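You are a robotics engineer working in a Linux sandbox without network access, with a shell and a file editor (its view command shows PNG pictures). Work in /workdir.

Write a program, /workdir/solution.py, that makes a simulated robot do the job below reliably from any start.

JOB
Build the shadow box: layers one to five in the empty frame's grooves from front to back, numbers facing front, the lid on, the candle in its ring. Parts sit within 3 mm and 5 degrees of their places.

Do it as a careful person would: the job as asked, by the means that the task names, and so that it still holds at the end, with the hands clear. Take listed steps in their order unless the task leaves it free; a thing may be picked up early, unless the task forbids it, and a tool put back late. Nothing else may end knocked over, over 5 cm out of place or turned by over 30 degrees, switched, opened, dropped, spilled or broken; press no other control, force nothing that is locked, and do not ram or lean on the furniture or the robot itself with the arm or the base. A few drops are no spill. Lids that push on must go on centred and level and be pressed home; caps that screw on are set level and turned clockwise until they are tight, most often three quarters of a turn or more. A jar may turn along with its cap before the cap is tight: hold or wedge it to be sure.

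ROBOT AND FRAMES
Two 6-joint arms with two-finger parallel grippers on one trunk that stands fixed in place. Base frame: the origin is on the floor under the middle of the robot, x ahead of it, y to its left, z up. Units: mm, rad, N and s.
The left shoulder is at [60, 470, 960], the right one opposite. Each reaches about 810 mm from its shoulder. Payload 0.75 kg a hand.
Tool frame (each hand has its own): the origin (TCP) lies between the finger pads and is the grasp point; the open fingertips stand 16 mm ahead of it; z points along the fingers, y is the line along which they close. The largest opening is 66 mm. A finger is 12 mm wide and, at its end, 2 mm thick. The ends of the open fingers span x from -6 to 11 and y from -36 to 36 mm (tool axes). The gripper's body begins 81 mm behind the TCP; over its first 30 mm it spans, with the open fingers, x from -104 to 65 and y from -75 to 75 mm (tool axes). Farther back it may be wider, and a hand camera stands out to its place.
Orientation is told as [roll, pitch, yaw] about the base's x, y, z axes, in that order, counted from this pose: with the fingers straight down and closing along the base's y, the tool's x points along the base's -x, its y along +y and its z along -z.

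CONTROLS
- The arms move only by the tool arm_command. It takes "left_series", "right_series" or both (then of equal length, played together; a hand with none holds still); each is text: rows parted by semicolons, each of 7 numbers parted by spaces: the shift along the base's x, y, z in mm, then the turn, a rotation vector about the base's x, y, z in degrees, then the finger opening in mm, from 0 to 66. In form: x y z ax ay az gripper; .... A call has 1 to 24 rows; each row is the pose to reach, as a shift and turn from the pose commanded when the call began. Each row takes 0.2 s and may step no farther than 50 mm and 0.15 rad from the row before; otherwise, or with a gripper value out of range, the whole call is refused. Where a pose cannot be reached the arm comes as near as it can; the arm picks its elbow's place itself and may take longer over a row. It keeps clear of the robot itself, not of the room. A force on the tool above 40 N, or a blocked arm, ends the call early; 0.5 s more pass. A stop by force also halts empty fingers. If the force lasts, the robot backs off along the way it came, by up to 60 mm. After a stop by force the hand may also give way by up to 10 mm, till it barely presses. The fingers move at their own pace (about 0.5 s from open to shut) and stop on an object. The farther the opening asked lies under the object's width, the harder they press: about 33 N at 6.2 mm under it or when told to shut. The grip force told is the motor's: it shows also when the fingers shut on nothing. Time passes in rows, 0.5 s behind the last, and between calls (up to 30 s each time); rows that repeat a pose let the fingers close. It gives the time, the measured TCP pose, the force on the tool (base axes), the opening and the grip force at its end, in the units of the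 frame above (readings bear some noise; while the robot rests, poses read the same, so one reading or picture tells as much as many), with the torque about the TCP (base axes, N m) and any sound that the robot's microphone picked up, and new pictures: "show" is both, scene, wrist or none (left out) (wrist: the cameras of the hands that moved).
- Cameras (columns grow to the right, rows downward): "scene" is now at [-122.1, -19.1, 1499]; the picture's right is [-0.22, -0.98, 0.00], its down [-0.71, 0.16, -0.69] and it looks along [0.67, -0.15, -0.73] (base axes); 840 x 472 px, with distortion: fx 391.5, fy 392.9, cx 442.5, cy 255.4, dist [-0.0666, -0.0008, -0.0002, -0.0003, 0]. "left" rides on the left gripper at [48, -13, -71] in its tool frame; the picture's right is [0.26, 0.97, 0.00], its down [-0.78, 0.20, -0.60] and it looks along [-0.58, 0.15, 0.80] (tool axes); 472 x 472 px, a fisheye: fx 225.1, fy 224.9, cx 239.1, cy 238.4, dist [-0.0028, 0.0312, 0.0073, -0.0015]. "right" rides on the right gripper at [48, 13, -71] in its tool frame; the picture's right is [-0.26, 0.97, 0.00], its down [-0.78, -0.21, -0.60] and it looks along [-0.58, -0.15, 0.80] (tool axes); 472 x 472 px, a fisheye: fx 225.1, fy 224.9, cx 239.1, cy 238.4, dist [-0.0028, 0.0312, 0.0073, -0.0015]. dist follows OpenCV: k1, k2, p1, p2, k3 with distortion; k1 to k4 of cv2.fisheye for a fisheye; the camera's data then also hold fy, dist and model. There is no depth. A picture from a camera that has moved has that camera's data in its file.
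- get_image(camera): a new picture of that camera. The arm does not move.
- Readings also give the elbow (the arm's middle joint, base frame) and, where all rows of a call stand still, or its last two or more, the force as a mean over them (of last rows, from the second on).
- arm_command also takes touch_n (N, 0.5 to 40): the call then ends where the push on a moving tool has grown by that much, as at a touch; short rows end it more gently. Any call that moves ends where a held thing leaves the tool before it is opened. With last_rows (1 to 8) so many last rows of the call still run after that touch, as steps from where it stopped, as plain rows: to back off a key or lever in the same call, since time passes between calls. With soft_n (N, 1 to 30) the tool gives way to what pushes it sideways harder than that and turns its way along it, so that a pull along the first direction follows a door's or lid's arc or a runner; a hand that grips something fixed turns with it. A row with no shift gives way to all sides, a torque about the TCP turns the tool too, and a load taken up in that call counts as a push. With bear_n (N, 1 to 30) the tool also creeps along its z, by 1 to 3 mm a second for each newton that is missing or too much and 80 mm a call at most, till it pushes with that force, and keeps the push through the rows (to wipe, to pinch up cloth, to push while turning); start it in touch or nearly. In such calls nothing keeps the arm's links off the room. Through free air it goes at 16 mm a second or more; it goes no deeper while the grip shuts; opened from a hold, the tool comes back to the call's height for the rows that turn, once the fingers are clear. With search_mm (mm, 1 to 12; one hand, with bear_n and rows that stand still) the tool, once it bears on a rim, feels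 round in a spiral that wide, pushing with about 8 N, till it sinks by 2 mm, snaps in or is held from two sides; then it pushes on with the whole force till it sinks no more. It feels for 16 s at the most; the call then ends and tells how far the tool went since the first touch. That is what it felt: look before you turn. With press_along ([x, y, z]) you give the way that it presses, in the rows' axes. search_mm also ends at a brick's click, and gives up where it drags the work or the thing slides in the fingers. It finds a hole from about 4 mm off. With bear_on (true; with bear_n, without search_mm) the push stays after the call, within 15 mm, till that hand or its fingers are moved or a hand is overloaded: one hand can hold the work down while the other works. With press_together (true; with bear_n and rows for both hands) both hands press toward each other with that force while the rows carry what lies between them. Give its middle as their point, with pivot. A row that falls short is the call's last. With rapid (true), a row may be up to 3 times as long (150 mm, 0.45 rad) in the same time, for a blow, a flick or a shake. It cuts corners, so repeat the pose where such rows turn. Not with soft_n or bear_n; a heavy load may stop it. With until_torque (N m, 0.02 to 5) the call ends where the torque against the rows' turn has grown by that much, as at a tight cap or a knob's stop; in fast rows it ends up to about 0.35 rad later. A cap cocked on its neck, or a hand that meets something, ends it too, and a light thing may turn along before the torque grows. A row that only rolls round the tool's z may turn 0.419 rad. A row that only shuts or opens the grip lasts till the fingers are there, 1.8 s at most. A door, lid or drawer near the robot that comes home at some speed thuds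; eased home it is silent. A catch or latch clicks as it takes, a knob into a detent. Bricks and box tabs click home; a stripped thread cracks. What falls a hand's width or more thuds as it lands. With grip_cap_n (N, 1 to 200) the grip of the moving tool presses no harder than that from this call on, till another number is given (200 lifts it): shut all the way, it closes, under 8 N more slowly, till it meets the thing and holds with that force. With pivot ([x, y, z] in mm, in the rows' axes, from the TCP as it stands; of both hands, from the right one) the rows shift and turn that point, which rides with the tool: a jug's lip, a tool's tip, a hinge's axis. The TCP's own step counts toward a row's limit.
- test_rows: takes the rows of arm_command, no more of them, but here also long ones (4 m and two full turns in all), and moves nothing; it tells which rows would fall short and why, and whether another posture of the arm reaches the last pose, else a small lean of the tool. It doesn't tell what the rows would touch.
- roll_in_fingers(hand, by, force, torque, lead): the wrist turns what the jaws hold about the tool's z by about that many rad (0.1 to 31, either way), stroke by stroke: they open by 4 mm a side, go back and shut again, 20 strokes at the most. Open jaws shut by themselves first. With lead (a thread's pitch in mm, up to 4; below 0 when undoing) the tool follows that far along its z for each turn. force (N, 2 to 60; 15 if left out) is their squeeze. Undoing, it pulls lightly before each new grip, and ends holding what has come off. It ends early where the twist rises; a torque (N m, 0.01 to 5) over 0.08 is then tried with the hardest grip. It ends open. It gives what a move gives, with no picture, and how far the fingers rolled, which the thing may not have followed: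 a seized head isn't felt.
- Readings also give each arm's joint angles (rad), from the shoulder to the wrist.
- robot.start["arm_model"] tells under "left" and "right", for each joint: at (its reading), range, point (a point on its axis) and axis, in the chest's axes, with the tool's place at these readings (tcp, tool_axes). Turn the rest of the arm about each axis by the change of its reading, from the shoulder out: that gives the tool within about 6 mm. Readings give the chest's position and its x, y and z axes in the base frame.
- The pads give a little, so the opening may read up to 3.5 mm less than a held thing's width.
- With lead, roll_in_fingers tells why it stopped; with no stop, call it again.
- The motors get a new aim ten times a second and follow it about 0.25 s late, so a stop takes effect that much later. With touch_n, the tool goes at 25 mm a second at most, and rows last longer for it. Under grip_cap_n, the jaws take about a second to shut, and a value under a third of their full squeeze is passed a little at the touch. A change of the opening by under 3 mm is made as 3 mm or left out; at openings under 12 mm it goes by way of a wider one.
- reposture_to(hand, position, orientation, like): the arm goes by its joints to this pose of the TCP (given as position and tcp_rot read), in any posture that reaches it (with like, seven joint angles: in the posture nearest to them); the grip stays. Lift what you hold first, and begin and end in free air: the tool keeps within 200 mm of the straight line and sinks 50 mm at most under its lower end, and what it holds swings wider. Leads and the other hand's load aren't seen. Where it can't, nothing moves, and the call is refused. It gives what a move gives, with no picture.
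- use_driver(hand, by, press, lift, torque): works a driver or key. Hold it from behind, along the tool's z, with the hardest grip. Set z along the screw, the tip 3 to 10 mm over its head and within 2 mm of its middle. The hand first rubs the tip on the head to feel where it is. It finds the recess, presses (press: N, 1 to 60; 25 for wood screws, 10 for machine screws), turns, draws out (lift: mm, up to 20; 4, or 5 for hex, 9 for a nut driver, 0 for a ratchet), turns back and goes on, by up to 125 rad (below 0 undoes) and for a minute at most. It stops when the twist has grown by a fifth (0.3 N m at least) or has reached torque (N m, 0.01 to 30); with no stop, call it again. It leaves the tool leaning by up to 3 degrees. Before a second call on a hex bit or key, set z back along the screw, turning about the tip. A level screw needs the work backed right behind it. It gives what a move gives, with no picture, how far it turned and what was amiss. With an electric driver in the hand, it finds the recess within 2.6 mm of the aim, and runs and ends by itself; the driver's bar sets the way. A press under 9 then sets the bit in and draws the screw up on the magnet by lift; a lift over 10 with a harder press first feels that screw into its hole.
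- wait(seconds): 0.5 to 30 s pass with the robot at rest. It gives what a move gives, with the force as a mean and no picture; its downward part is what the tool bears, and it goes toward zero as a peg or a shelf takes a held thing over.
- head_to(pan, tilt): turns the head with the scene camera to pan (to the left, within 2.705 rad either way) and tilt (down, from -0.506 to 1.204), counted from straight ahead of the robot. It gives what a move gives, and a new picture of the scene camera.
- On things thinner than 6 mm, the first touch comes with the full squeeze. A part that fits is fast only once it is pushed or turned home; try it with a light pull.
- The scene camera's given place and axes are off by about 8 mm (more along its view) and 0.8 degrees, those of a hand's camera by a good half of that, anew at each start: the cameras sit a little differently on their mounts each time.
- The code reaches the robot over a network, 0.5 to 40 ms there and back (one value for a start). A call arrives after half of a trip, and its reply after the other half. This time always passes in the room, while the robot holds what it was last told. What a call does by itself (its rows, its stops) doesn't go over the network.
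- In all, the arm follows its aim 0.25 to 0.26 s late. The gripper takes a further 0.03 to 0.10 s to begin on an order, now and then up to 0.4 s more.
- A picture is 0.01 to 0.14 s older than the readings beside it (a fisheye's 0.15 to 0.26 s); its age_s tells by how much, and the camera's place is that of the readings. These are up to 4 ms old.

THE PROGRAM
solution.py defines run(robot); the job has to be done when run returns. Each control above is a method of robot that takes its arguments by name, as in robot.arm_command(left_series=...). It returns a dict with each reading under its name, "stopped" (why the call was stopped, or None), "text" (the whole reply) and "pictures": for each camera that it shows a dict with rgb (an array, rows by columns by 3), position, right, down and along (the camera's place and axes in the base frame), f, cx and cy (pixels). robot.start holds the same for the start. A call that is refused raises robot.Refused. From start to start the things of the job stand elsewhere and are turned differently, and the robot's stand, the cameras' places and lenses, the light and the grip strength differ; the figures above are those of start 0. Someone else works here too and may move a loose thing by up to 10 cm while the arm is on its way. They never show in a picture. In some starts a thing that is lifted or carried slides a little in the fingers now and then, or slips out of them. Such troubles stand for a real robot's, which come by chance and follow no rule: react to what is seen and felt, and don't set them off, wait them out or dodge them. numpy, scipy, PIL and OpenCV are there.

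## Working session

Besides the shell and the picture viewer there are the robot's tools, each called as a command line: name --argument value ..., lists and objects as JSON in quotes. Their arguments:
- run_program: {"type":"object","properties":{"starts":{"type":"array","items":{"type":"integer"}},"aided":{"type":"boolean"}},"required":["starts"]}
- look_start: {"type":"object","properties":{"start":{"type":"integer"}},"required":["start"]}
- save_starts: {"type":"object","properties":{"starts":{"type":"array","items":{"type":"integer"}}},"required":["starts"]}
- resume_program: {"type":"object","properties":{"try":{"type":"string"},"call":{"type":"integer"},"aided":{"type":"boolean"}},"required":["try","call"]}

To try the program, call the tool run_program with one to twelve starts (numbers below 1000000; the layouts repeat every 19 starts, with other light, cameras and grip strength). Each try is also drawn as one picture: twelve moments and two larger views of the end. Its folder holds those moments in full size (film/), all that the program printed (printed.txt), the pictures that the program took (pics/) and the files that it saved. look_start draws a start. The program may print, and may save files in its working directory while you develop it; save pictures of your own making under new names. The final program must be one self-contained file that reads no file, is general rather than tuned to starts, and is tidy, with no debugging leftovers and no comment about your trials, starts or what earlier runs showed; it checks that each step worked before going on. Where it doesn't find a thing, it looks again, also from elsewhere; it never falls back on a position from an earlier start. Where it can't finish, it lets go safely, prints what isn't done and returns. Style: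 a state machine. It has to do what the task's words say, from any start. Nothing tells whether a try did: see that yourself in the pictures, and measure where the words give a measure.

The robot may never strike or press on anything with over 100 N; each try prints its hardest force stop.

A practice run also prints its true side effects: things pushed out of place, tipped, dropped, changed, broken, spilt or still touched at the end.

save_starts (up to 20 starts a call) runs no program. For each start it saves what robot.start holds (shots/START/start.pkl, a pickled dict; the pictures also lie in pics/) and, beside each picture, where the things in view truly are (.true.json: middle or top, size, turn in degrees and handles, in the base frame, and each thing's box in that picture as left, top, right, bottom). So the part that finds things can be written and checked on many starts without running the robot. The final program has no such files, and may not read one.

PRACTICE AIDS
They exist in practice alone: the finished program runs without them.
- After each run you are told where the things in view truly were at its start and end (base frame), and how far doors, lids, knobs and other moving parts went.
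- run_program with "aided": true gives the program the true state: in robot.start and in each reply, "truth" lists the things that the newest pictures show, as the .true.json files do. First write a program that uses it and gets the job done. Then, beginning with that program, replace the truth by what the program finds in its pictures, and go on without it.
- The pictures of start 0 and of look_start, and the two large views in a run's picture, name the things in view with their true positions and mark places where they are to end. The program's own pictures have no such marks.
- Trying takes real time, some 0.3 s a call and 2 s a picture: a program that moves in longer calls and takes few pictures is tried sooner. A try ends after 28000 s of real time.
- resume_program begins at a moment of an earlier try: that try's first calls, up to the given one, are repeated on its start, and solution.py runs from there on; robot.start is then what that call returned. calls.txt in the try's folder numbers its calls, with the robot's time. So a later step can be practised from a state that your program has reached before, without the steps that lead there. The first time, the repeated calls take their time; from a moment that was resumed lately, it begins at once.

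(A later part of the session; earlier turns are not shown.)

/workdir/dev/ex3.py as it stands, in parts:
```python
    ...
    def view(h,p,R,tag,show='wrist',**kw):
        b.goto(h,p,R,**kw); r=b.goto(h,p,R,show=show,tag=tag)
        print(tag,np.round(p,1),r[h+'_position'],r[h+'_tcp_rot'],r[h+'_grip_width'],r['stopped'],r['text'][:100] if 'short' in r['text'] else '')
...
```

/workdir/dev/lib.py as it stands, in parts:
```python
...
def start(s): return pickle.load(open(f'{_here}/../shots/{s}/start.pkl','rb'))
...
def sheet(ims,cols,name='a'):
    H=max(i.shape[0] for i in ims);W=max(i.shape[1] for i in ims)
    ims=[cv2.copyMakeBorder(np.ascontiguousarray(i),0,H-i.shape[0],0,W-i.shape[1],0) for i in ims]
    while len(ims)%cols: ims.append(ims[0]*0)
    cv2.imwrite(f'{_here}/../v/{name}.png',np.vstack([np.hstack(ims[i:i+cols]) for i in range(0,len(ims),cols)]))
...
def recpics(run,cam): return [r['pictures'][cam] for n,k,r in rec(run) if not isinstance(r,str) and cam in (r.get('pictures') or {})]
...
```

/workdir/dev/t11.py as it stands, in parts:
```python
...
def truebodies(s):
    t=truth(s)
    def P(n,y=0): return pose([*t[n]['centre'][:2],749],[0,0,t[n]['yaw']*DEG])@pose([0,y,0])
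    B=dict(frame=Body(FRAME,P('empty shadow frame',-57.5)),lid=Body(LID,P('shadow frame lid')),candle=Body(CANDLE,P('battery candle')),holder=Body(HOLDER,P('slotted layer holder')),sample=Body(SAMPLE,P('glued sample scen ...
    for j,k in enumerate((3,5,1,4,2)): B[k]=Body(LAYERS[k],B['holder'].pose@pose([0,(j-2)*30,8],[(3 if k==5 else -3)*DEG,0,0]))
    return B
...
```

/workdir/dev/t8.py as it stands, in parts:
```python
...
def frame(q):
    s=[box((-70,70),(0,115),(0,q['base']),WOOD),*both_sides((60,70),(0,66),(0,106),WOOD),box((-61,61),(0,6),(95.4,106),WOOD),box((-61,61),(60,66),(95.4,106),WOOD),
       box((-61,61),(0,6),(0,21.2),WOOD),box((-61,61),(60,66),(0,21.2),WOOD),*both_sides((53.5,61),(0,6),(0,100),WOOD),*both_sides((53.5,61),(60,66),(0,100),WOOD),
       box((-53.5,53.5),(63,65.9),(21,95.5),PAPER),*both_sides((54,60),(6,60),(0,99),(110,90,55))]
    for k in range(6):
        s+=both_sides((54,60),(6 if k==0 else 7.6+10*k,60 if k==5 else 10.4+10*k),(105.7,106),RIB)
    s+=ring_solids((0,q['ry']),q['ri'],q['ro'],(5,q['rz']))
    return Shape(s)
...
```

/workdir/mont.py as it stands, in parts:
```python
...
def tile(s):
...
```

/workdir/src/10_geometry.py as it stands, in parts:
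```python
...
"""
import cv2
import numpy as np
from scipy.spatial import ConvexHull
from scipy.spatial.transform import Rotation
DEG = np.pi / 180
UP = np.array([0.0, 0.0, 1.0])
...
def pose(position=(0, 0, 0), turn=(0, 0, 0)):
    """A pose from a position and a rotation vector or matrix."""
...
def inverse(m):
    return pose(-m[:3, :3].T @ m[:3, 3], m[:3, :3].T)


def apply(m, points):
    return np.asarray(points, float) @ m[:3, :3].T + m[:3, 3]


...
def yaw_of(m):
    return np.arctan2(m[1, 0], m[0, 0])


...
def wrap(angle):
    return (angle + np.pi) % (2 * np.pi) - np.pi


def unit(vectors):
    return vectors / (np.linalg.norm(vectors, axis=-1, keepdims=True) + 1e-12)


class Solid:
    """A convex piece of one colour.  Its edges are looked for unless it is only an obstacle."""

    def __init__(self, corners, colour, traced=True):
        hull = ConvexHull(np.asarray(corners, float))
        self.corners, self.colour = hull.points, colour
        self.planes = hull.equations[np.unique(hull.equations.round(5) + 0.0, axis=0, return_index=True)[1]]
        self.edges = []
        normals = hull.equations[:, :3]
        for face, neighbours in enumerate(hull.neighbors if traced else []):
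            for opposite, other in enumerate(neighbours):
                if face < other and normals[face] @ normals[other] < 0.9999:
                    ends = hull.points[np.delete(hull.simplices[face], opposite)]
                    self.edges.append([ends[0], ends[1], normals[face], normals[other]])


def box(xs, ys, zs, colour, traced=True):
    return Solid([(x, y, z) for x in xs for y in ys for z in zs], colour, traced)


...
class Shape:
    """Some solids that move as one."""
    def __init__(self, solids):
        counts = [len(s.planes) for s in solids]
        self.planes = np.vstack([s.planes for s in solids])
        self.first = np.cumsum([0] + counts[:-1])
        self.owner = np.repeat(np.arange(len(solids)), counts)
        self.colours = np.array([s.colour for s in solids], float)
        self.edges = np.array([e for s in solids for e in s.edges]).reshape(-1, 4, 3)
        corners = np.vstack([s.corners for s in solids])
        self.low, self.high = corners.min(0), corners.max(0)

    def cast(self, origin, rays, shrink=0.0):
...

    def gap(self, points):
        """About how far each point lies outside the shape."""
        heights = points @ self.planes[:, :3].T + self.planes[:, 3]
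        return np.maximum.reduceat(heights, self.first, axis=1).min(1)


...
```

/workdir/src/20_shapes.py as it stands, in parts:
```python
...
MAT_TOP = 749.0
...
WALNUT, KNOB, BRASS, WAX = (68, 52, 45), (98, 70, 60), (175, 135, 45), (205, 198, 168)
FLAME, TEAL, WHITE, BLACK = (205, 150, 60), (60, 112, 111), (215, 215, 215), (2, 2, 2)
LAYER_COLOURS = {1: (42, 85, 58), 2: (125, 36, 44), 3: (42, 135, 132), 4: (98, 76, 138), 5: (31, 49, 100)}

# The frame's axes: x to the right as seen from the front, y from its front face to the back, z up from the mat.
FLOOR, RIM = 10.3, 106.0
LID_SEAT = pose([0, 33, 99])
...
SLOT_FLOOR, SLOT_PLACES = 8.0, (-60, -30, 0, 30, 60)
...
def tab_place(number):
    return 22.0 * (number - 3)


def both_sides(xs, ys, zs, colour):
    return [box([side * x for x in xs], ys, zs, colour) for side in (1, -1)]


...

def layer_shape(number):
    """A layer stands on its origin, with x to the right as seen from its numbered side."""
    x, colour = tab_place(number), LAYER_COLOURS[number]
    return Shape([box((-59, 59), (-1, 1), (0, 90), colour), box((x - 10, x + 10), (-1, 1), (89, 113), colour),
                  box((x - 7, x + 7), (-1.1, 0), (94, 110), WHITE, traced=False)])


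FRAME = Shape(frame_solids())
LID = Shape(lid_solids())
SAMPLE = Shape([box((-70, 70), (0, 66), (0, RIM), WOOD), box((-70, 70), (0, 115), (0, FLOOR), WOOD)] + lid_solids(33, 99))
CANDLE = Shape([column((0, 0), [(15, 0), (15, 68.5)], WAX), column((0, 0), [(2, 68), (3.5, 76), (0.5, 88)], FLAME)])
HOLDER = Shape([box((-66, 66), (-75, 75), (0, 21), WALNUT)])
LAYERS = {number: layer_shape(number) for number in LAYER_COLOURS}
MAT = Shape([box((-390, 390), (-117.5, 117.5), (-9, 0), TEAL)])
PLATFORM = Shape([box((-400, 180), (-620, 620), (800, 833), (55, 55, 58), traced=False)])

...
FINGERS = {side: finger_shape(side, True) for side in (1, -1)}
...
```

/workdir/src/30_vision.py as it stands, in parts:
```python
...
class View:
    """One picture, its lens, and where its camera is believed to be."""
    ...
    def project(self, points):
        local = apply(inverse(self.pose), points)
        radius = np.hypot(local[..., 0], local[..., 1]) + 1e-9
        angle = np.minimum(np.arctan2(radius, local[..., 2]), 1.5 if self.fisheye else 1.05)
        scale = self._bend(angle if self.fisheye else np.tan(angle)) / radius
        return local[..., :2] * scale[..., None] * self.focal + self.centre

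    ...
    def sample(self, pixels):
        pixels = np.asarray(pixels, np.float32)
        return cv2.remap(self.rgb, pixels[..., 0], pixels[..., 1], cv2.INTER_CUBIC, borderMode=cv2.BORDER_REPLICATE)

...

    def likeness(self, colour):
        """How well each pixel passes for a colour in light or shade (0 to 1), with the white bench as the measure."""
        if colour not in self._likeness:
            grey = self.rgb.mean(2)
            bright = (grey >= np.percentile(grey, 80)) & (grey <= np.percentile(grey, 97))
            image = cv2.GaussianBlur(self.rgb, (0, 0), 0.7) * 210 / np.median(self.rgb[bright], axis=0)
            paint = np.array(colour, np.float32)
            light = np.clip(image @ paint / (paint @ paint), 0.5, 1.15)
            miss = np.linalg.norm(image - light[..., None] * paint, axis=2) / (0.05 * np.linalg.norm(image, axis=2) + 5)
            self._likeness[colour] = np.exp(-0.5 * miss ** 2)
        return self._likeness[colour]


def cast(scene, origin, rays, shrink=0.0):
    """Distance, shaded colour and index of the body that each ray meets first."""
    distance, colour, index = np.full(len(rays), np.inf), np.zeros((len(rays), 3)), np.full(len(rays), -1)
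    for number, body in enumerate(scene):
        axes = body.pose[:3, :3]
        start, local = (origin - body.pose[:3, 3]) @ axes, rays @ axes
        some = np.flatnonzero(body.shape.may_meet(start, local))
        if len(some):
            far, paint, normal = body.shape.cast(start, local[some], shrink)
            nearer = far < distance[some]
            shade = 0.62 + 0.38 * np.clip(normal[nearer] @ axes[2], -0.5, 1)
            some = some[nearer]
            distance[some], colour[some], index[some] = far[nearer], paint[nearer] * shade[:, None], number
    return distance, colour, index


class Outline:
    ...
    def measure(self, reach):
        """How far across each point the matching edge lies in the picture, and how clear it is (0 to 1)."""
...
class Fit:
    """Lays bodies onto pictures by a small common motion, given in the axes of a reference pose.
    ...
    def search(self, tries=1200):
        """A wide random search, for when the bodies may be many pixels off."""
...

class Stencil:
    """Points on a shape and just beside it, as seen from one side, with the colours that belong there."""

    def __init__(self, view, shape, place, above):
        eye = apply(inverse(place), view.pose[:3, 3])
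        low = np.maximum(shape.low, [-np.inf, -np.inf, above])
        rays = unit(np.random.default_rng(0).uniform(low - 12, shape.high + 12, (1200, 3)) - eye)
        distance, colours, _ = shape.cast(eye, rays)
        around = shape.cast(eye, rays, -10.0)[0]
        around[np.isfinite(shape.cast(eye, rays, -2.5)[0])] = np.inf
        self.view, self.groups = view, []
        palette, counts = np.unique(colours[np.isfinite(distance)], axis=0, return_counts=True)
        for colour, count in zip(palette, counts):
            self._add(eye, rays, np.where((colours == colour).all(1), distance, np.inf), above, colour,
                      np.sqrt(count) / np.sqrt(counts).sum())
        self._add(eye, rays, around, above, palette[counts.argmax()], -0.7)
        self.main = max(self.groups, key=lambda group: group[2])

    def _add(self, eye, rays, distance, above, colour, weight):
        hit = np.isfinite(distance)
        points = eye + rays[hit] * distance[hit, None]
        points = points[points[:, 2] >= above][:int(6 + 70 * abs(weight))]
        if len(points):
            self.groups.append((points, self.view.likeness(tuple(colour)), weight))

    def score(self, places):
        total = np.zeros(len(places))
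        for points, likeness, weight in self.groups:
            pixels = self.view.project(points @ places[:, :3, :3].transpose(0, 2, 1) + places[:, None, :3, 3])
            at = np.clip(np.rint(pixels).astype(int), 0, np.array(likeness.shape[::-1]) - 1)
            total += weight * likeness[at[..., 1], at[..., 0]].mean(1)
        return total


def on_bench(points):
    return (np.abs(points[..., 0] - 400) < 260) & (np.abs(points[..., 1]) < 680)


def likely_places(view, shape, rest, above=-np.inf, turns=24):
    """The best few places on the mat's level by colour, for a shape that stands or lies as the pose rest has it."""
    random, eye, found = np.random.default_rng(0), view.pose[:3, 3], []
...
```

View /workdir/v/a.png

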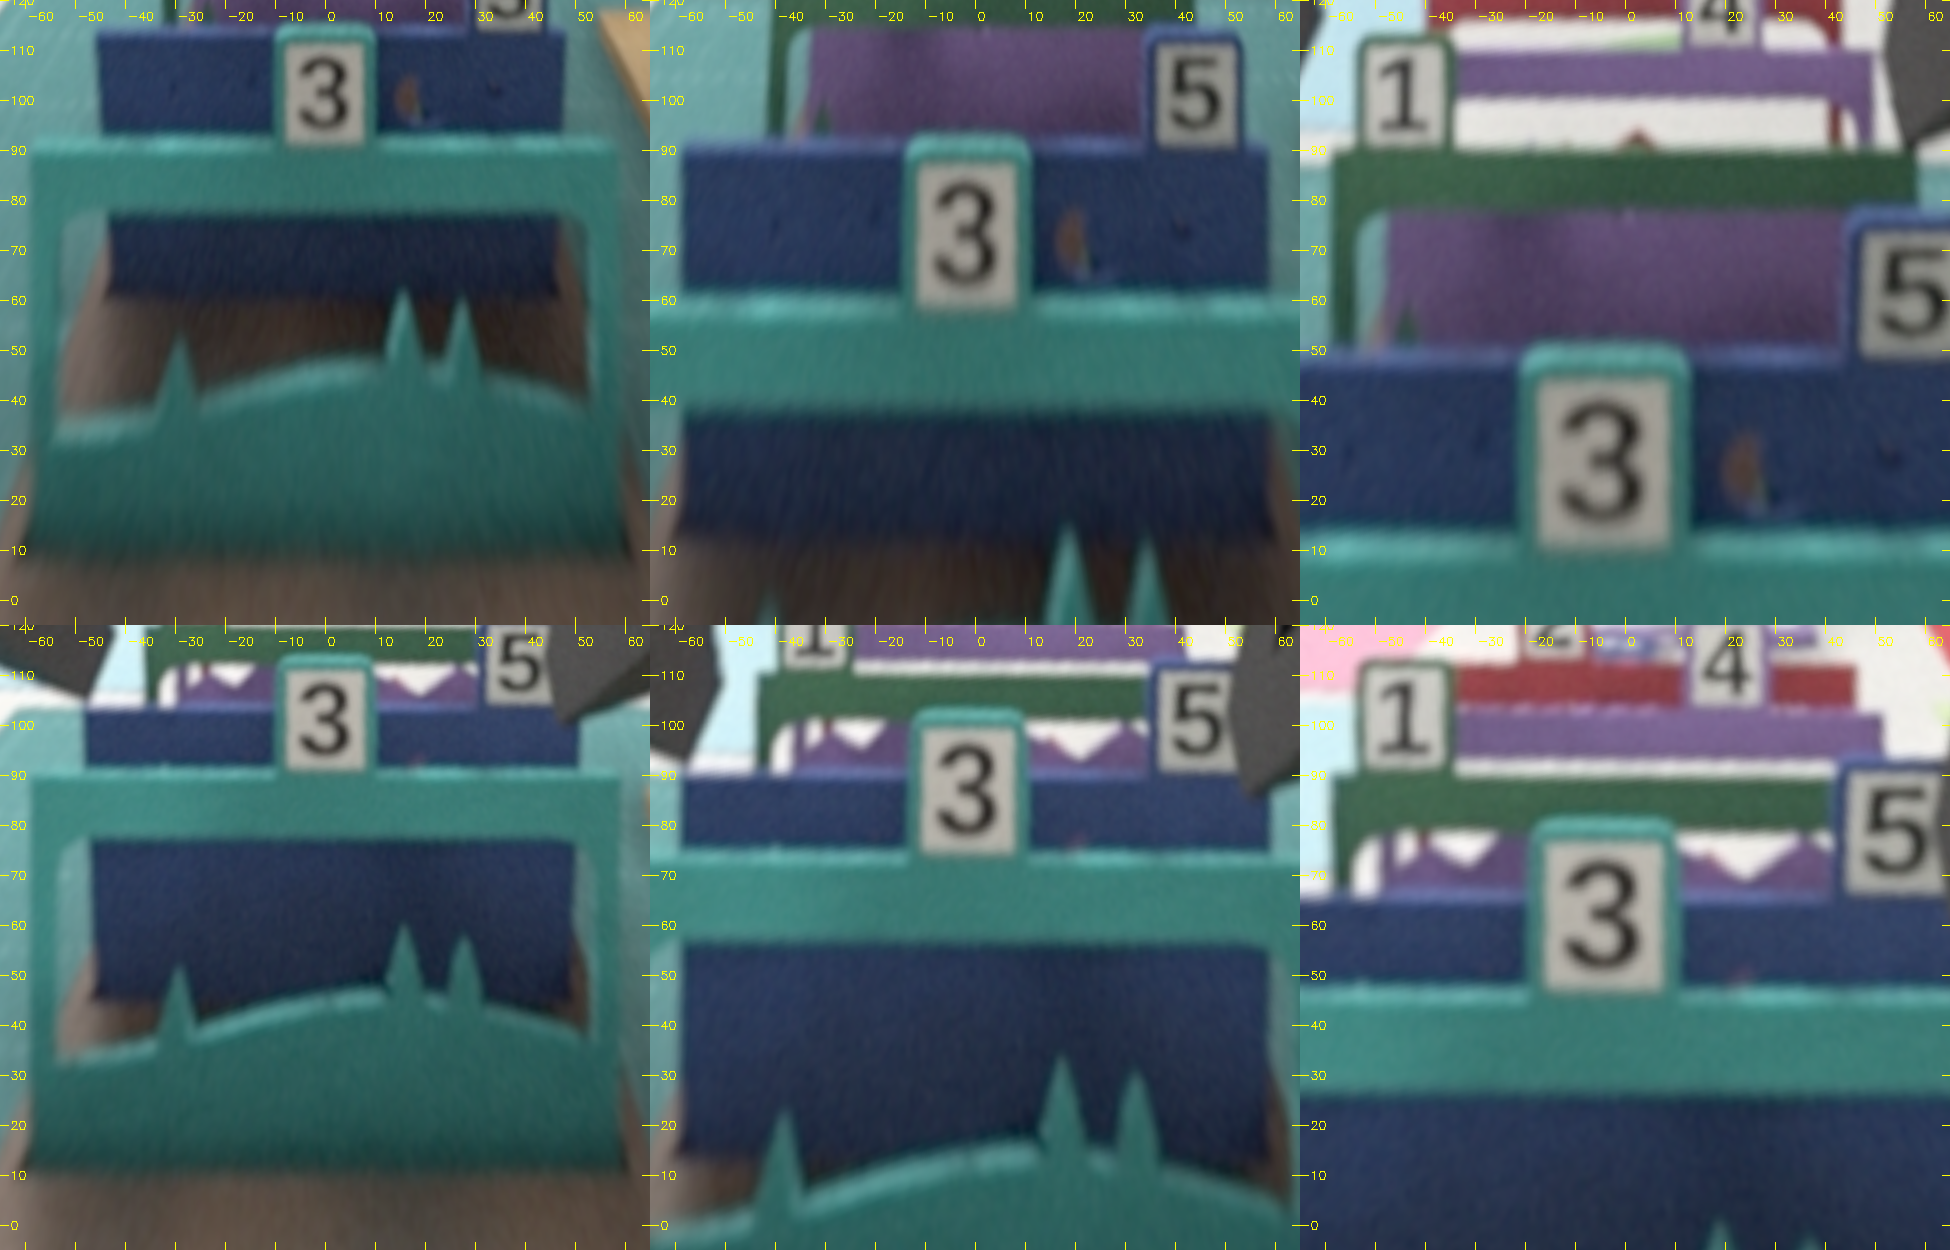

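```bash
cd /workdir
python - <<'EOF'
s=open('src/10_geometry.py').read()
a=s.index('class Solid:'); b=s.index('def box(')
s=s[:a]+'''class Solid:
    """A convex piece of one colour.  Its edges are looked for in pictures if it is traced."""

    def __init__(self, corners, colour, traced=True):
        hull = ConvexHull(np.asarray(corners, float))
        self.corners, self.colour, self.traced = hull.points, colour, traced
        self.planes = hull.equations[np.unique(hull.equations.round(5) + 0.0, axis=0, return_index=True)[1]]
        self.edges = []
        normals = hull.equations[:, :3]
        for face, neighbours in enumerate(hull.neighbors):
            for opposite, other in enumerate(neighbours):
                if face < other and normals[face] @ normals[other] < 0.9999:
                    ends = hull.points[np.delete(hull.simplices[face], opposite)]
                    self.edges.append([ends[0], ends[1], normals[face], normals[other]])


'''+s[b:]
s=s.replace('''        counts = [len(s.planes) for s in solids]
''','''        counts = [len(s.planes) for s in solids]
        self.solids = solids
''')
s=s.replace('''        self.edges = np.array([e for s in solids for e in s.edges]).reshape(-1, 4, 3)
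        corners = np.vstack([s.corners for s in solids])
        self.low, self.high = corners.min(0), corners.max(0)
''','''        self.edges = np.array([e for s in solids if s.traced for e in s.edges]).reshape(-1, 4, 3)
        self.wires = np.vstack([np.linspace(e[0], e[1], 2 + int(np.linalg.norm(e[1] - e[0]) / 5))
                                for s in solids for e in s.edges])
        self.wires = self.wires[np.unique((self.wires / 2).round(), axis=0, return_index=True)[1]]
        corners = np.vstack([s.corners for s in solids])
        self.low, self.high = corners.min(0), corners.max(0)
''')
a=s.index('    def gap(self')
s=s[:a]+'''    def gap(self, points, enough):
        """About how near the nearest point comes to the shape, or enough if none comes nearer than that."""
        points = points[np.all((points > self.low - enough) & (points < self.high + enough), axis=1)]
        heights = points @ self.planes[:, :3].T + self.planes[:, 3]
        return np.maximum.reduceat(heights, self.first, axis=1).min(initial=enough)


class Body:
    def __init__(self, shape, place):
        self.shape, self.pose = shape, place

    @property
    def middle(self):
        return apply(self.pose, (self.shape.low + self.shape.high) / 2)

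    @property
    def radius(self):
        return np.linalg.norm(self.shape.high - self.shape.low) / 2


def clearance(bodies, others, enough=20.0):
    for body in bodies:
        for other in others:
            if np.linalg.norm(body.middle - other.middle) < body.radius + other.radius + enough:
                between = inverse(other.pose) @ body.pose
                enough = min(enough, other.shape.gap(apply(between, body.shape.wires), max(enough, 0.0)),
                             body.shape.gap(apply(inverse(between), other.shape.wires), max(enough, 0.0)))
    return enough


def merged(bodies):
    """One shape of several bodies, in the axes of the first."""
    return Shape([Solid(apply(inverse(bodies[0].pose) @ body.pose, solid.corners), solid.colour, solid.traced)
                  for body in bodies for solid in body.shape.solids])
'''
open('src/10_geometry.py','w').write(s)

s=open('src/20_shapes.py').read()
a=s.index('def layer_shape'); b=s.index('FRAME = ')
s=s[:a]+'''def layer_shape(number):
    """A layer stands on its origin, with x to the right as seen from its numbered side."""
    x, colour = tab_place(number), LAYER_COLOURS[number]
    return Shape([box((-59, 59), (-1, 1), (0, 10), colour), box((-59, 59), (-1, 1), (78, 90), colour),
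                  *both_sides((53, 59), (-1, 1), (0, 90), colour),
                  box((-58, 58), (-0.99, 0.99), (5, SCENERY_HEIGHTS[number]), colour, traced=False),
                  box((x - 10, x + 10), (-1, 1), (89, 113), colour), box((x - 8, x + 8), (-1.1, 0), (91, 111), WHITE)])


'''+s[b:]
s=s.replace('''
# The frame's axes''','''SCENERY_HEIGHTS = {1: 30, 2: 40, 3: 45, 4: 60, 5: 85}

# The frame's axes''')
s+='''HAND = Shape([box((-104, 66), (-75, 75), (-135, -81), BLACK, False), box((28, 70), (-35, 35), (-81, -64), BLACK, False),
              box((-45, 45), (-50, 50), (-245, -135), BLACK, False)])
FOREARM_SHAPE = Shape([box((-40, 300), (-45, 45), (-45, 45), BLACK, False)])


def gripper(tool, width):
    return [Body(HAND, tool)] + [Body(FINGERS[side], tool @ pose([0, side * width / 2, 0])) for side in (1, -1)]
'''
open('src/20_shapes.py','w').write(s)

s=open('src/30_vision.py').read()
s=s.replace('''    def likeness(self, colour):
        """How well each pixel passes for a colour in light or shade (0 to 1), with the white bench as the measure."""
''','''    def likeness(self, colour):
        """How well each pixel passes for a colour in light or shade (0 to 1), with the white bench as the measure."""
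        if colour == ANY_RACK_COLOUR:
            return np.max([self.likeness(one) for one in (WALNUT, *LAYER_COLOURS.values())], axis=0)
''') if False else s
open('src/30_vision.py','w').write(s)
EOF
cd dev && cat > t14.py <<'EOF'
from lib import *
from t11 import truebodies
ims=[]
for s in (0,2):
    v=View(recpics('007_start%d'%s,'scene')[1]); B=truebodies(s); c=v.project(B['mat'].middle).astype(int)
    grey=v.rgb.mean(2); bright=(grey>=np.percentile(grey,80))&(grey<=np.percentile(grey,97)); print(np.median(v.rgb[bright],axis=0), v.sample(v.project(apply(B['candle'].pose,[[0,0,z] for z in (20,30,40,50)]))[None]))
    for col in (WAX,WALNUT,LAYER_COLOURS[3],LAYER_COLOURS[2],LAYER_COLOURS[4],LAYER_COLOURS[1]):
        ims.append(cv2.resize((v.likeness(col)*255).astype(np.uint8)[c[1]-90:c[1]+60,c[0]-170:c[0]+130],None,fx=2,fy=2))
sheet(ims,3)
EOF
python t14.py
```

```text
[215. 231. 236.] [[[194.33 201.93 183.06]
  [200.03 206.92 187.38]
  [209.46 212.94 191.63]
  [210.97 216.91 194.73]]]
[199. 194. 187.] [[[134.04 144.6  127.32]
  [130.86 138.25 121.89]
  [146.36 153.02 135.15]
  [132.61 141.61 124.79]]]
```

View /workdir/v/a.png

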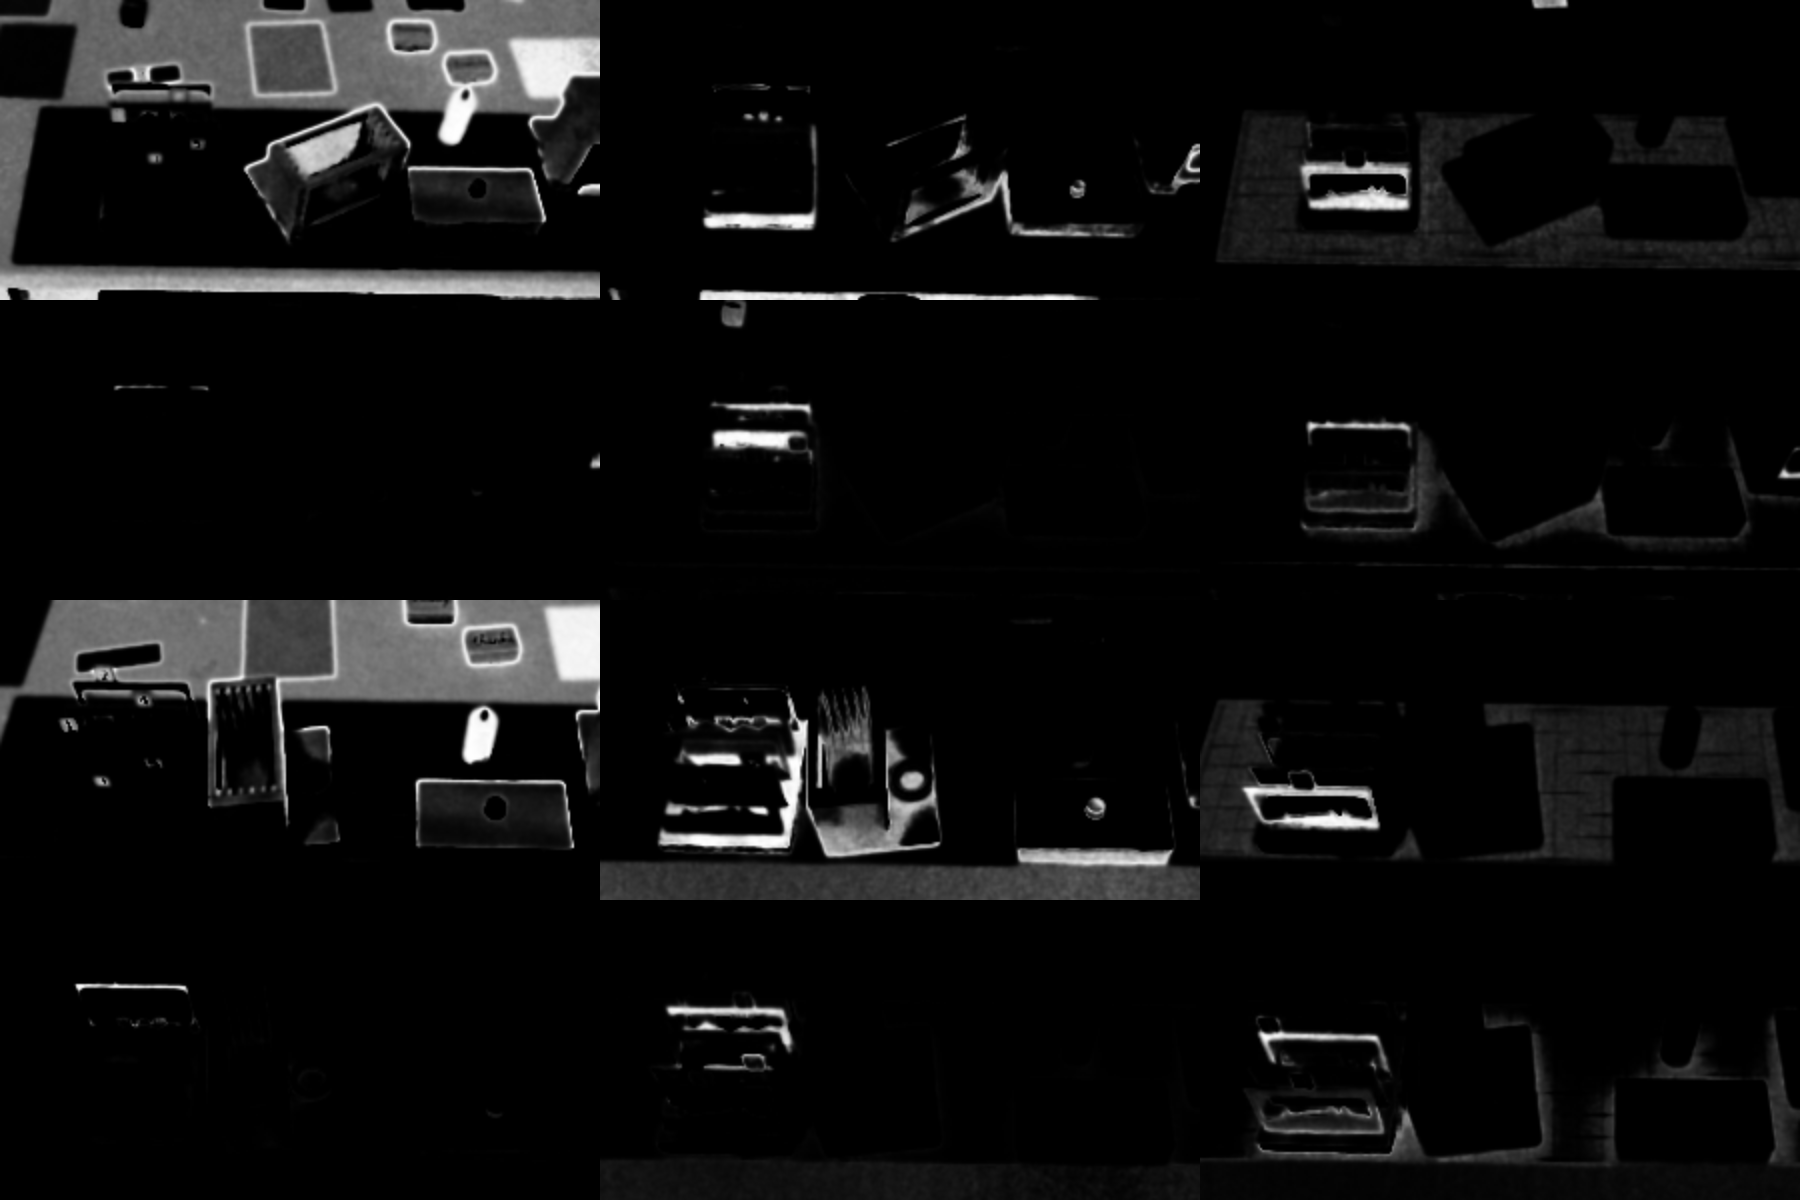

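```bash
cd /workdir && python - <<'EOF'
s=open('src/20_shapes.py').read()
s=s.replace('''SCENERY_HEIGHTS =''','''GREY, ANY_LAYER = (55, 55, 58), (60, 60, 90)
SCENERY_HEIGHTS =''')
s=s.replace("(800, 833), (55, 55, 58), traced=False)","(800, 833), GREY, traced=False)")
s=s.replace('''LAYERS = {''','''FULL_HOLDER = Shape(HOLDER.solids + [box((-59, 59), (y - 3, y + 3), (20, 98), ANY_LAYER) for y in SLOT_PLACES])
LAYERS = {''')
open('src/20_shapes.py','w').write(s)

s=open('src/30_vision.py').read()
a=s.index('    def likeness('); b=s.index('def cast(')
s=s[:a]+'''    @cached_property
    def balanced(self):
        """The picture with the white of the bench set to a fixed grey."""
        grey = self.rgb.mean(2)
        bright = (grey >= np.percentile(grey, 80)) & (grey <= np.percentile(grey, 97))
        return cv2.GaussianBlur(self.rgb, (0, 0), 0.7) * 210 / np.median(self.rgb[bright], axis=0)

    def _nearness(self, colour):
        paint = np.array(colour, np.float32)
        light = np.clip(self.balanced @ paint / (paint @ paint), 0.5, 1.25)
        miss = np.linalg.norm(self.balanced - light[..., None] * paint, axis=2)
        return np.exp(-0.5 * (miss / (0.06 * np.linalg.norm(self.balanced, axis=2) + 5)) ** 2)

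    def likeness(self, colour):
        """How well each pixel passes for a colour, in light or shade, rather than for the background (0 to 1)."""
        if colour not in self._likeness:
            backgrounds = (WHITE, TEAL, GREY)
            if colour == ANY_LAYER:
                own = np.max([self.likeness(one) for one in (WALNUT, *LAYER_COLOURS.values())], axis=0)
            else:
                own = self._nearness(colour)
            if colour not in backgrounds + (ANY_LAYER,):
                own *= np.minimum(1, own / (np.max([self.likeness(one) for one in backgrounds], axis=0) + 1e-3))
            self._likeness[colour] = own
        return self._likeness[colour]

    def colour_share(self, colour, points):
        """The mean likeness at points in space; the last axis but one runs over the points."""
        likeness = self.likeness(colour)
        at = np.clip(np.rint(self.project(points)).astype(int), 0, np.array(likeness.shape[::-1]) - 1)
        return likeness[at[..., 1], at[..., 0]].mean(-1)


'''+s[b:]
a=s.index('class Stencil')
s=s[:a]+'''class Stencil:
    """Points on a shape and just beside it, as seen from one side, with the colours that belong there."""

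    def __init__(self, view, shape, place):
        eye = apply(inverse(place), view.pose[:3, 3])
        rays = unit(np.random.default_rng(0).uniform(shape.low - 12, shape.high + 12, (1200, 3)) - eye)
        distance, colours, _ = shape.cast(eye, rays)
        around = shape.cast(eye, rays, -10.0)[0]
        around[np.isfinite(shape.cast(eye, rays, -2.5)[0])] = np.inf
        palette, counts = np.unique(colours[np.isfinite(distance)], axis=0, return_counts=True)
        patches = [(np.where((colours == colour).all(1), distance, np.inf), colour, weight)
                   for colour, weight in zip(palette, np.sqrt(counts) / np.sqrt(counts).sum())]
        self.view, self.groups = view, []
        for depth, colour, weight in patches + [(around, palette[counts.argmax()], -0.7)]:
            some = np.flatnonzero(np.isfinite(depth))[:int(6 + 70 * abs(weight))]
            if len(some):
                self.groups.append((eye + rays[some] * depth[some, None], tuple(colour), weight))

    def score(self, places):
        axes, shifts = places[:, :3, :3].transpose(0, 2, 1), places[:, None, :3, 3]
        return sum(weight * self.view.colour_share(colour, points @ axes + shifts)
                   for points, colour, weight in self.groups)


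def likely_places(view, shape, region, rest=np.eye(4)):
    """Places at the mat's height that suit a shape by colour, with their scores, the best first.

    region is a middle and half the sides of a rectangle; rest tells how the shape stands or lies.
    """
    random, eye, found = np.random.default_rng(0), view.pose[:3, 3], []
    middle, sides = np.asarray(region, float)

    def places(spots):
        result = np.tile(np.eye(4), (len(spots), 1, 1))
        result[:, :3, :3] = Rotation.from_rotvec(spots[:, 2:] * UP).as_matrix()
        result[:, :2, 3], result[:, 2, 3] = spots[:, :2], MAT_TOP
        return result @ rest

    for aspect in np.arange(24) * np.pi / 12:
        stencil = Stencil(view, shape, places(np.array([[eye[0] + np.hypot(*(middle - eye[:2])), eye[1], aspect]]))[0])
        points, colour, _ = max(stencil.groups, key=lambda group: group[2])
        pixels = np.argwhere(view.likeness(colour) > 0.5)[:, ::-1]
        if not len(pixels):
            continue
        rays, points = view.rays(random.choice(pixels, 6000)), apply(rest, random.choice(points, 6000))
        yaws = aspect + np.arctan2(rays[:, 1], rays[:, 0])
        spots = eye + rays * (MAT_TOP + points[:, 2:] - eye[2]) / np.minimum(rays[:, 2:], -0.01)
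        spots -= Rotation.from_rotvec(yaws[:, None] * UP).apply(points)
        spots[:, 2] = yaws
        spots = spots[np.all(np.abs(spots[:, :2] - middle) < sides, axis=1)][:500]
        if not len(spots):
            continue
        for width in (12, 6, 3, 1.5):
            spots = spots[np.argsort(-stencil.score(places(spots)))[:10]]
            spots = np.vstack([spots, random.choice(spots, 120) + random.normal(size=(120, 3)) * width * [1, 1, 0.008]])
        scores = stencil.score(places(spots))
        found.append((scores.max(), places(spots)[scores.argmax()]))
    return sorted(found, key=lambda entry: -entry[0])
'''
open('src/30_vision.py','w').write(s)
s=open('src/10_geometry.py').read()
s=s.replace('''import cv2
import numpy as np
''','''from functools import cached_property

import cv2
import numpy as np
from scipy.optimize import linear_sum_assignment
''')
open('src/10_geometry.py','w').write(s)
EOF
cat > src/50_bench.py <<'EOF'


# ---------------------------------------------------------------- what is where

SHAPES = {"mat": MAT, "sample": SAMPLE, "frame": FRAME, "lid": LID, "candle": CANDLE, "holder": HOLDER, **LAYERS}
WHOLE_BENCH = ((400, 0), (260, 680))


def in_slot(holder, y, reversed_, lean=0.0):
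    return holder @ pose([0, y, SLOT_FLOOR], [lean, 0, 0]) @ pose(turn=np.pi * reversed_ * UP)


class Bench:
    """The things as last seen, and which of them stand in the holder or on the frame."""

    def __init__(self):
        self.things, self.support = {}, {}

    def group(self, name):
        """The thing that carries this one, followed by all that it carries."""
        root = self.support.get(name, name)
        return [self.things[root]] + [self.things[part] for part, under in self.support.items() if under == root]

    def bodies(self, but=()):
        return [body for body in self.things.values() if body not in but] + [Body(PLATFORM, pose())]

    def find(self, view, name, hiding):
        """Looks for a thing, with all that it carries, anywhere at first and later near where it was."""
        known = name in self.things
        group = self.group(name) if known else [Body(SHAPES[name], pose())]
        others = self.bodies(but=group) + hiding
        if known:
            shape = merged(group)
            places = likely_places(view, shape, (group[0].pose[:2, 3], (170, 170)))
            guesses = [(score, Body(shape, place)) for score, place in places[:5]]
        elif name == "holder":
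            guesses = [self._filled_holder(view, place) for _, place in likely_places(view, FULL_HOLDER, WHOLE_BENCH)[:12]]
            guesses = sorted(guesses, key=lambda guess: -guess[0])[:4]
        else:
            guesses = [(score, Body(SHAPES[name], place))
                       for score, place in likely_places(view, SHAPES[name], WHOLE_BENCH)[:5]]
        best, best_merit = None, 0.0
        for score, body in guesses:
            fit = Fit([view], others + [body], [body], pose(body.middle), (0.004, 0.004, 0.05, 4, 4, 4))
            quality = fit.search(300).refine().quality
            if quality > 0.5 and score > 0.25 and quality + score > best_merit:
                best, best_merit = body, quality + score
        if best is None:
            return False
        motion = self._levelled(view, best) @ inverse(group[0].pose)
        for body in group:
            body.pose = motion @ body.pose
        self.things[name] = group[0]
        if not known and name == "holder":
            for number, y in self._slots(view, best.pose)[1].items():
                self.things[number] = Body(LAYERS[number], self._facing(view, group[0].pose, y))
                self.support[number] = "holder"
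        return True

    @staticmethod
    def _levelled(view, body):
        """The pose on the mat that looks most like the body's pose from this camera."""
        sight = body.middle - view.pose[:3, 3]
        place = body.pose[:3, 3] + sight * (MAT_TOP - body.pose[2, 3]) / sight[2]
        return pose(place, yaw_of(body.pose) * UP)

    @staticmethod
    def _facing(view, holder, y):
        return in_slot(holder, y, apply(inverse(holder), view.pose[:3, 3])[1] > 0)

    @staticmethod
    def _slots(view, holder):
        """Tells by the colours of their top bars which layer stands in which slot, and how well that fits."""
        bar = [(x, 0, z) for x in range(-50, 51, 5) for z in (82, 86)]
        bars = np.array([[apply(in_slot(holder, y, False, lean * DEG), bar) for lean in range(-6, 7, 2)]
                         for y in SLOT_PLACES])
        shares = np.array([view.colour_share(colour, bars).max(1) for colour in LAYER_COLOURS.values()])
        rows, slots = linear_sum_assignment(-shares)
        return shares[rows, slots].mean(), {number: SLOT_PLACES[slot] for number, slot in zip(LAYER_COLOURS, slots)}

    def _filled_holder(self, view, place):
        score, slots = self._slots(view, place)
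        layers = [Body(LAYERS[number], self._facing(view, place, y)) for number, y in slots.items()]
        return score, Body(merged([Body(HOLDER, place)] + layers), place)
EOF
cd dev && cat > t12.py <<'EOF'
from lib import *
from t11 import truebodies
import time,sys
_r=Fit.refine; Q=[]
def refine(s,*a): _r(s,*a); Q.append(round(s.quality,2)); return s
Fit.refine=refine
for s in map(int,sys.argv[1:]):
    v=View(recpics('007_start%d'%s,'scene')[1] if s<10 else start(s)['pictures']['scene']); B=truebodies(s); b=Bench(); t=time.time(); line='%d '%s
    for n in ('mat','sample','frame','lid','candle','holder'):
        Q.clear(); ok=b.find(v,n,[])
        if ok: P=b.things[n].pose; line+=' %s %s %.0f q%.2f |'%(n,(P[:2,3]-B[n].pose[:2,3]).round(),wrap(2*(yaw_of(P)-yaw_of(B[n].pose)))/2/DEG if n!='frame' else wrap(yaw_of(P)-yaw_of(B[n].pose))/DEG,max(Q))
        else: line+=' %s FAIL %s|'%(n,Q)
    print(line,[k for k in sorted(b.support,key=lambda k:b.things[k].pose[0,3])],'%.0fs'%(time.time()-t),flush=True)
EOF
export OMP_NUM_THREADS=1 OPENBLAS_NUM_THREADS=1; (python t12.py 0 1 2 3 4 14 15 > /tmp/a.txt & python t12.py 5 6 7 8 9 17 18 > /tmp/b.txt; wait); cat /tmp/a.txt /tmp/b.txt
```

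```text
0  mat [-5. -8.] -1 q0.85 | sample [-12.  -3.] 0 q0.88 | frame [-6. -7.] -0 q0.78 | lid [-8. -5.] -1 q0.99 | candle [-11.  -6.] 78 q0.88 | holder [  1. -10.] -1 q0.82 | [3, 5, 1, 4, 2] 5s
1  mat [-3. 15.] -1 q0.77 | sample [-10.  16.] -0 q0.92 | frame [-2. 11.] -1 q0.79 | lid [-5. 13.] -1 q1.00 | candle [-5. 12.] -16 q0.97 | holder [ 5. 11.] -0 q0.71 | [3, 5, 1, 4, 2] 5s
2  mat [-16. -14.] -0 q0.68 | sample [-17.  -7.] 0 q0.86 | frame [-13. -16.] -1 q0.79 | lid [-15. -10.] 0 q0.91 | candle [-17. -11.] 37 q1.00 | holder [ -9. -19.] -0 q0.55 | [3, 5, 1, 4, 2] 5s
3  mat [-0. 20.] -0 q0.84 | sample [-3. 27.] 1 q0.76 | frame [ 0. 18.] 0 q0.84 | lid [-0. 22.] -0 q0.91 | candle [-1. 22.] 74 q1.00 | holder [ 3. 15.] 0 q0.71 | [3, 5, 1, 4, 2] 5s
4  mat [-20.   2.] 0 q0.81 | sample [-22.   8.] 1 q0.78 | frame [-20.  -1.] 0 q0.93 | lid [-19.   3.] 1 q0.98 | candle [-22.   3.] -82 q0.98 | holder [-17.  -3.] 1 q0.69 | [3, 5, 1, 4, 2] 5s
14  mat [-7.  5.] 1 q0.82 | sample [-8. 11.] 1 q0.93 | frame [-8.  4.] 0 q0.87 | lid [-6.  8.] 1 q0.99 | candle [-8.  8.] -18 q1.00 | holder [-4.  1.] 1 q0.68 | [3, 5, 1, 4, 2] 5s
15  mat [12.  9.] -1 q0.87 | sample [7. 5.] -1 q0.83 | frame [14.  7.] -1 q0.86 | lid [9. 5.] -1 q0.98 | candle [11.  4.] 53 q1.00 | holder [18. 11.] -1 q0.66 | [3, 5, 1, 4, 2] 5s
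5  mat [13. -2.] -0 q0.84 | sample [13. -1.] -0 q0.93 | frame [12. -2.] 0 q0.81 | lid [12. -2.] 0 q1.00 | candle [13. -2.] -82 q1.00 | holder [15. -2.] 0 q0.79 | [3, 5, 1, 4, 2] 5s
6  mat [  7. -14.] -1 q0.88 | sample [  4. -18.] -1 q0.83 | frame [  8. -15.] -1 q0.76 | lid [  4. -16.] -1 q1.00 | candle [  7. -17.] 37 q1.00 | holder [ 12. -14.] -1 q0.71 | [3, 5, 1, 4, 2] 5s
7  mat [17. -3.] 0 q0.86 | sample [15. -9.] 0 q0.77 | frame [17. -4.] 0 q0.85 | lid [15. -5.] -0 q1.00 | candle [18. -7.] 48 q0.98 | holder [21. -0.] 0 q0.80 | [3, 5, 1, 4, 2] 5s
8  mat [-1.  1.] 0 q0.74 | sample [ 6. -2.] 1 q0.95 | frame [-1. -1.] 1 q0.82 | lid [ 2. -2.] 1 q1.00 | candle [ 3. -0.] 58 q1.00 | holder [-0.  3.] 0 q0.68 | [3, 5, 1, 4, 2] 5s
9  mat [9. 1.] 1 q0.72 | sample [9. 2.] 0 q0.91 | frame [8. 2.] 1 q0.77 | lid [9. 3.] 1 q0.99 | candle [10.  3.] 56 q0.97 | holder [11.  2.] 1 q0.75 | [3, 5, 1, 4, 2] 5s
17  mat [5. 2.] 0 q0.86 | sample [ 8. -6.] -0 q0.84 | frame [5. 2.] 0 q0.91 | lid [ 4. -2.] -0 q0.99 | candle [ 8. -1.] 57 q1.00 | holder [9. 6.] -0 q0.69 | [3, 5, 1, 4, 2] 5s
18  mat [ 2. -2.] 0 q0.67 | sample [2. 3.] 1 q0.91 | frame [ 3. -3.] 1 q0.79 | lid [ 4. -0.] 0 q1.00 | candle [ 2. -1.] -14 q1.00 | holder [ 6. -5.] 0 q0.70 | [3, 5, 1, 4, 2] 5s
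```

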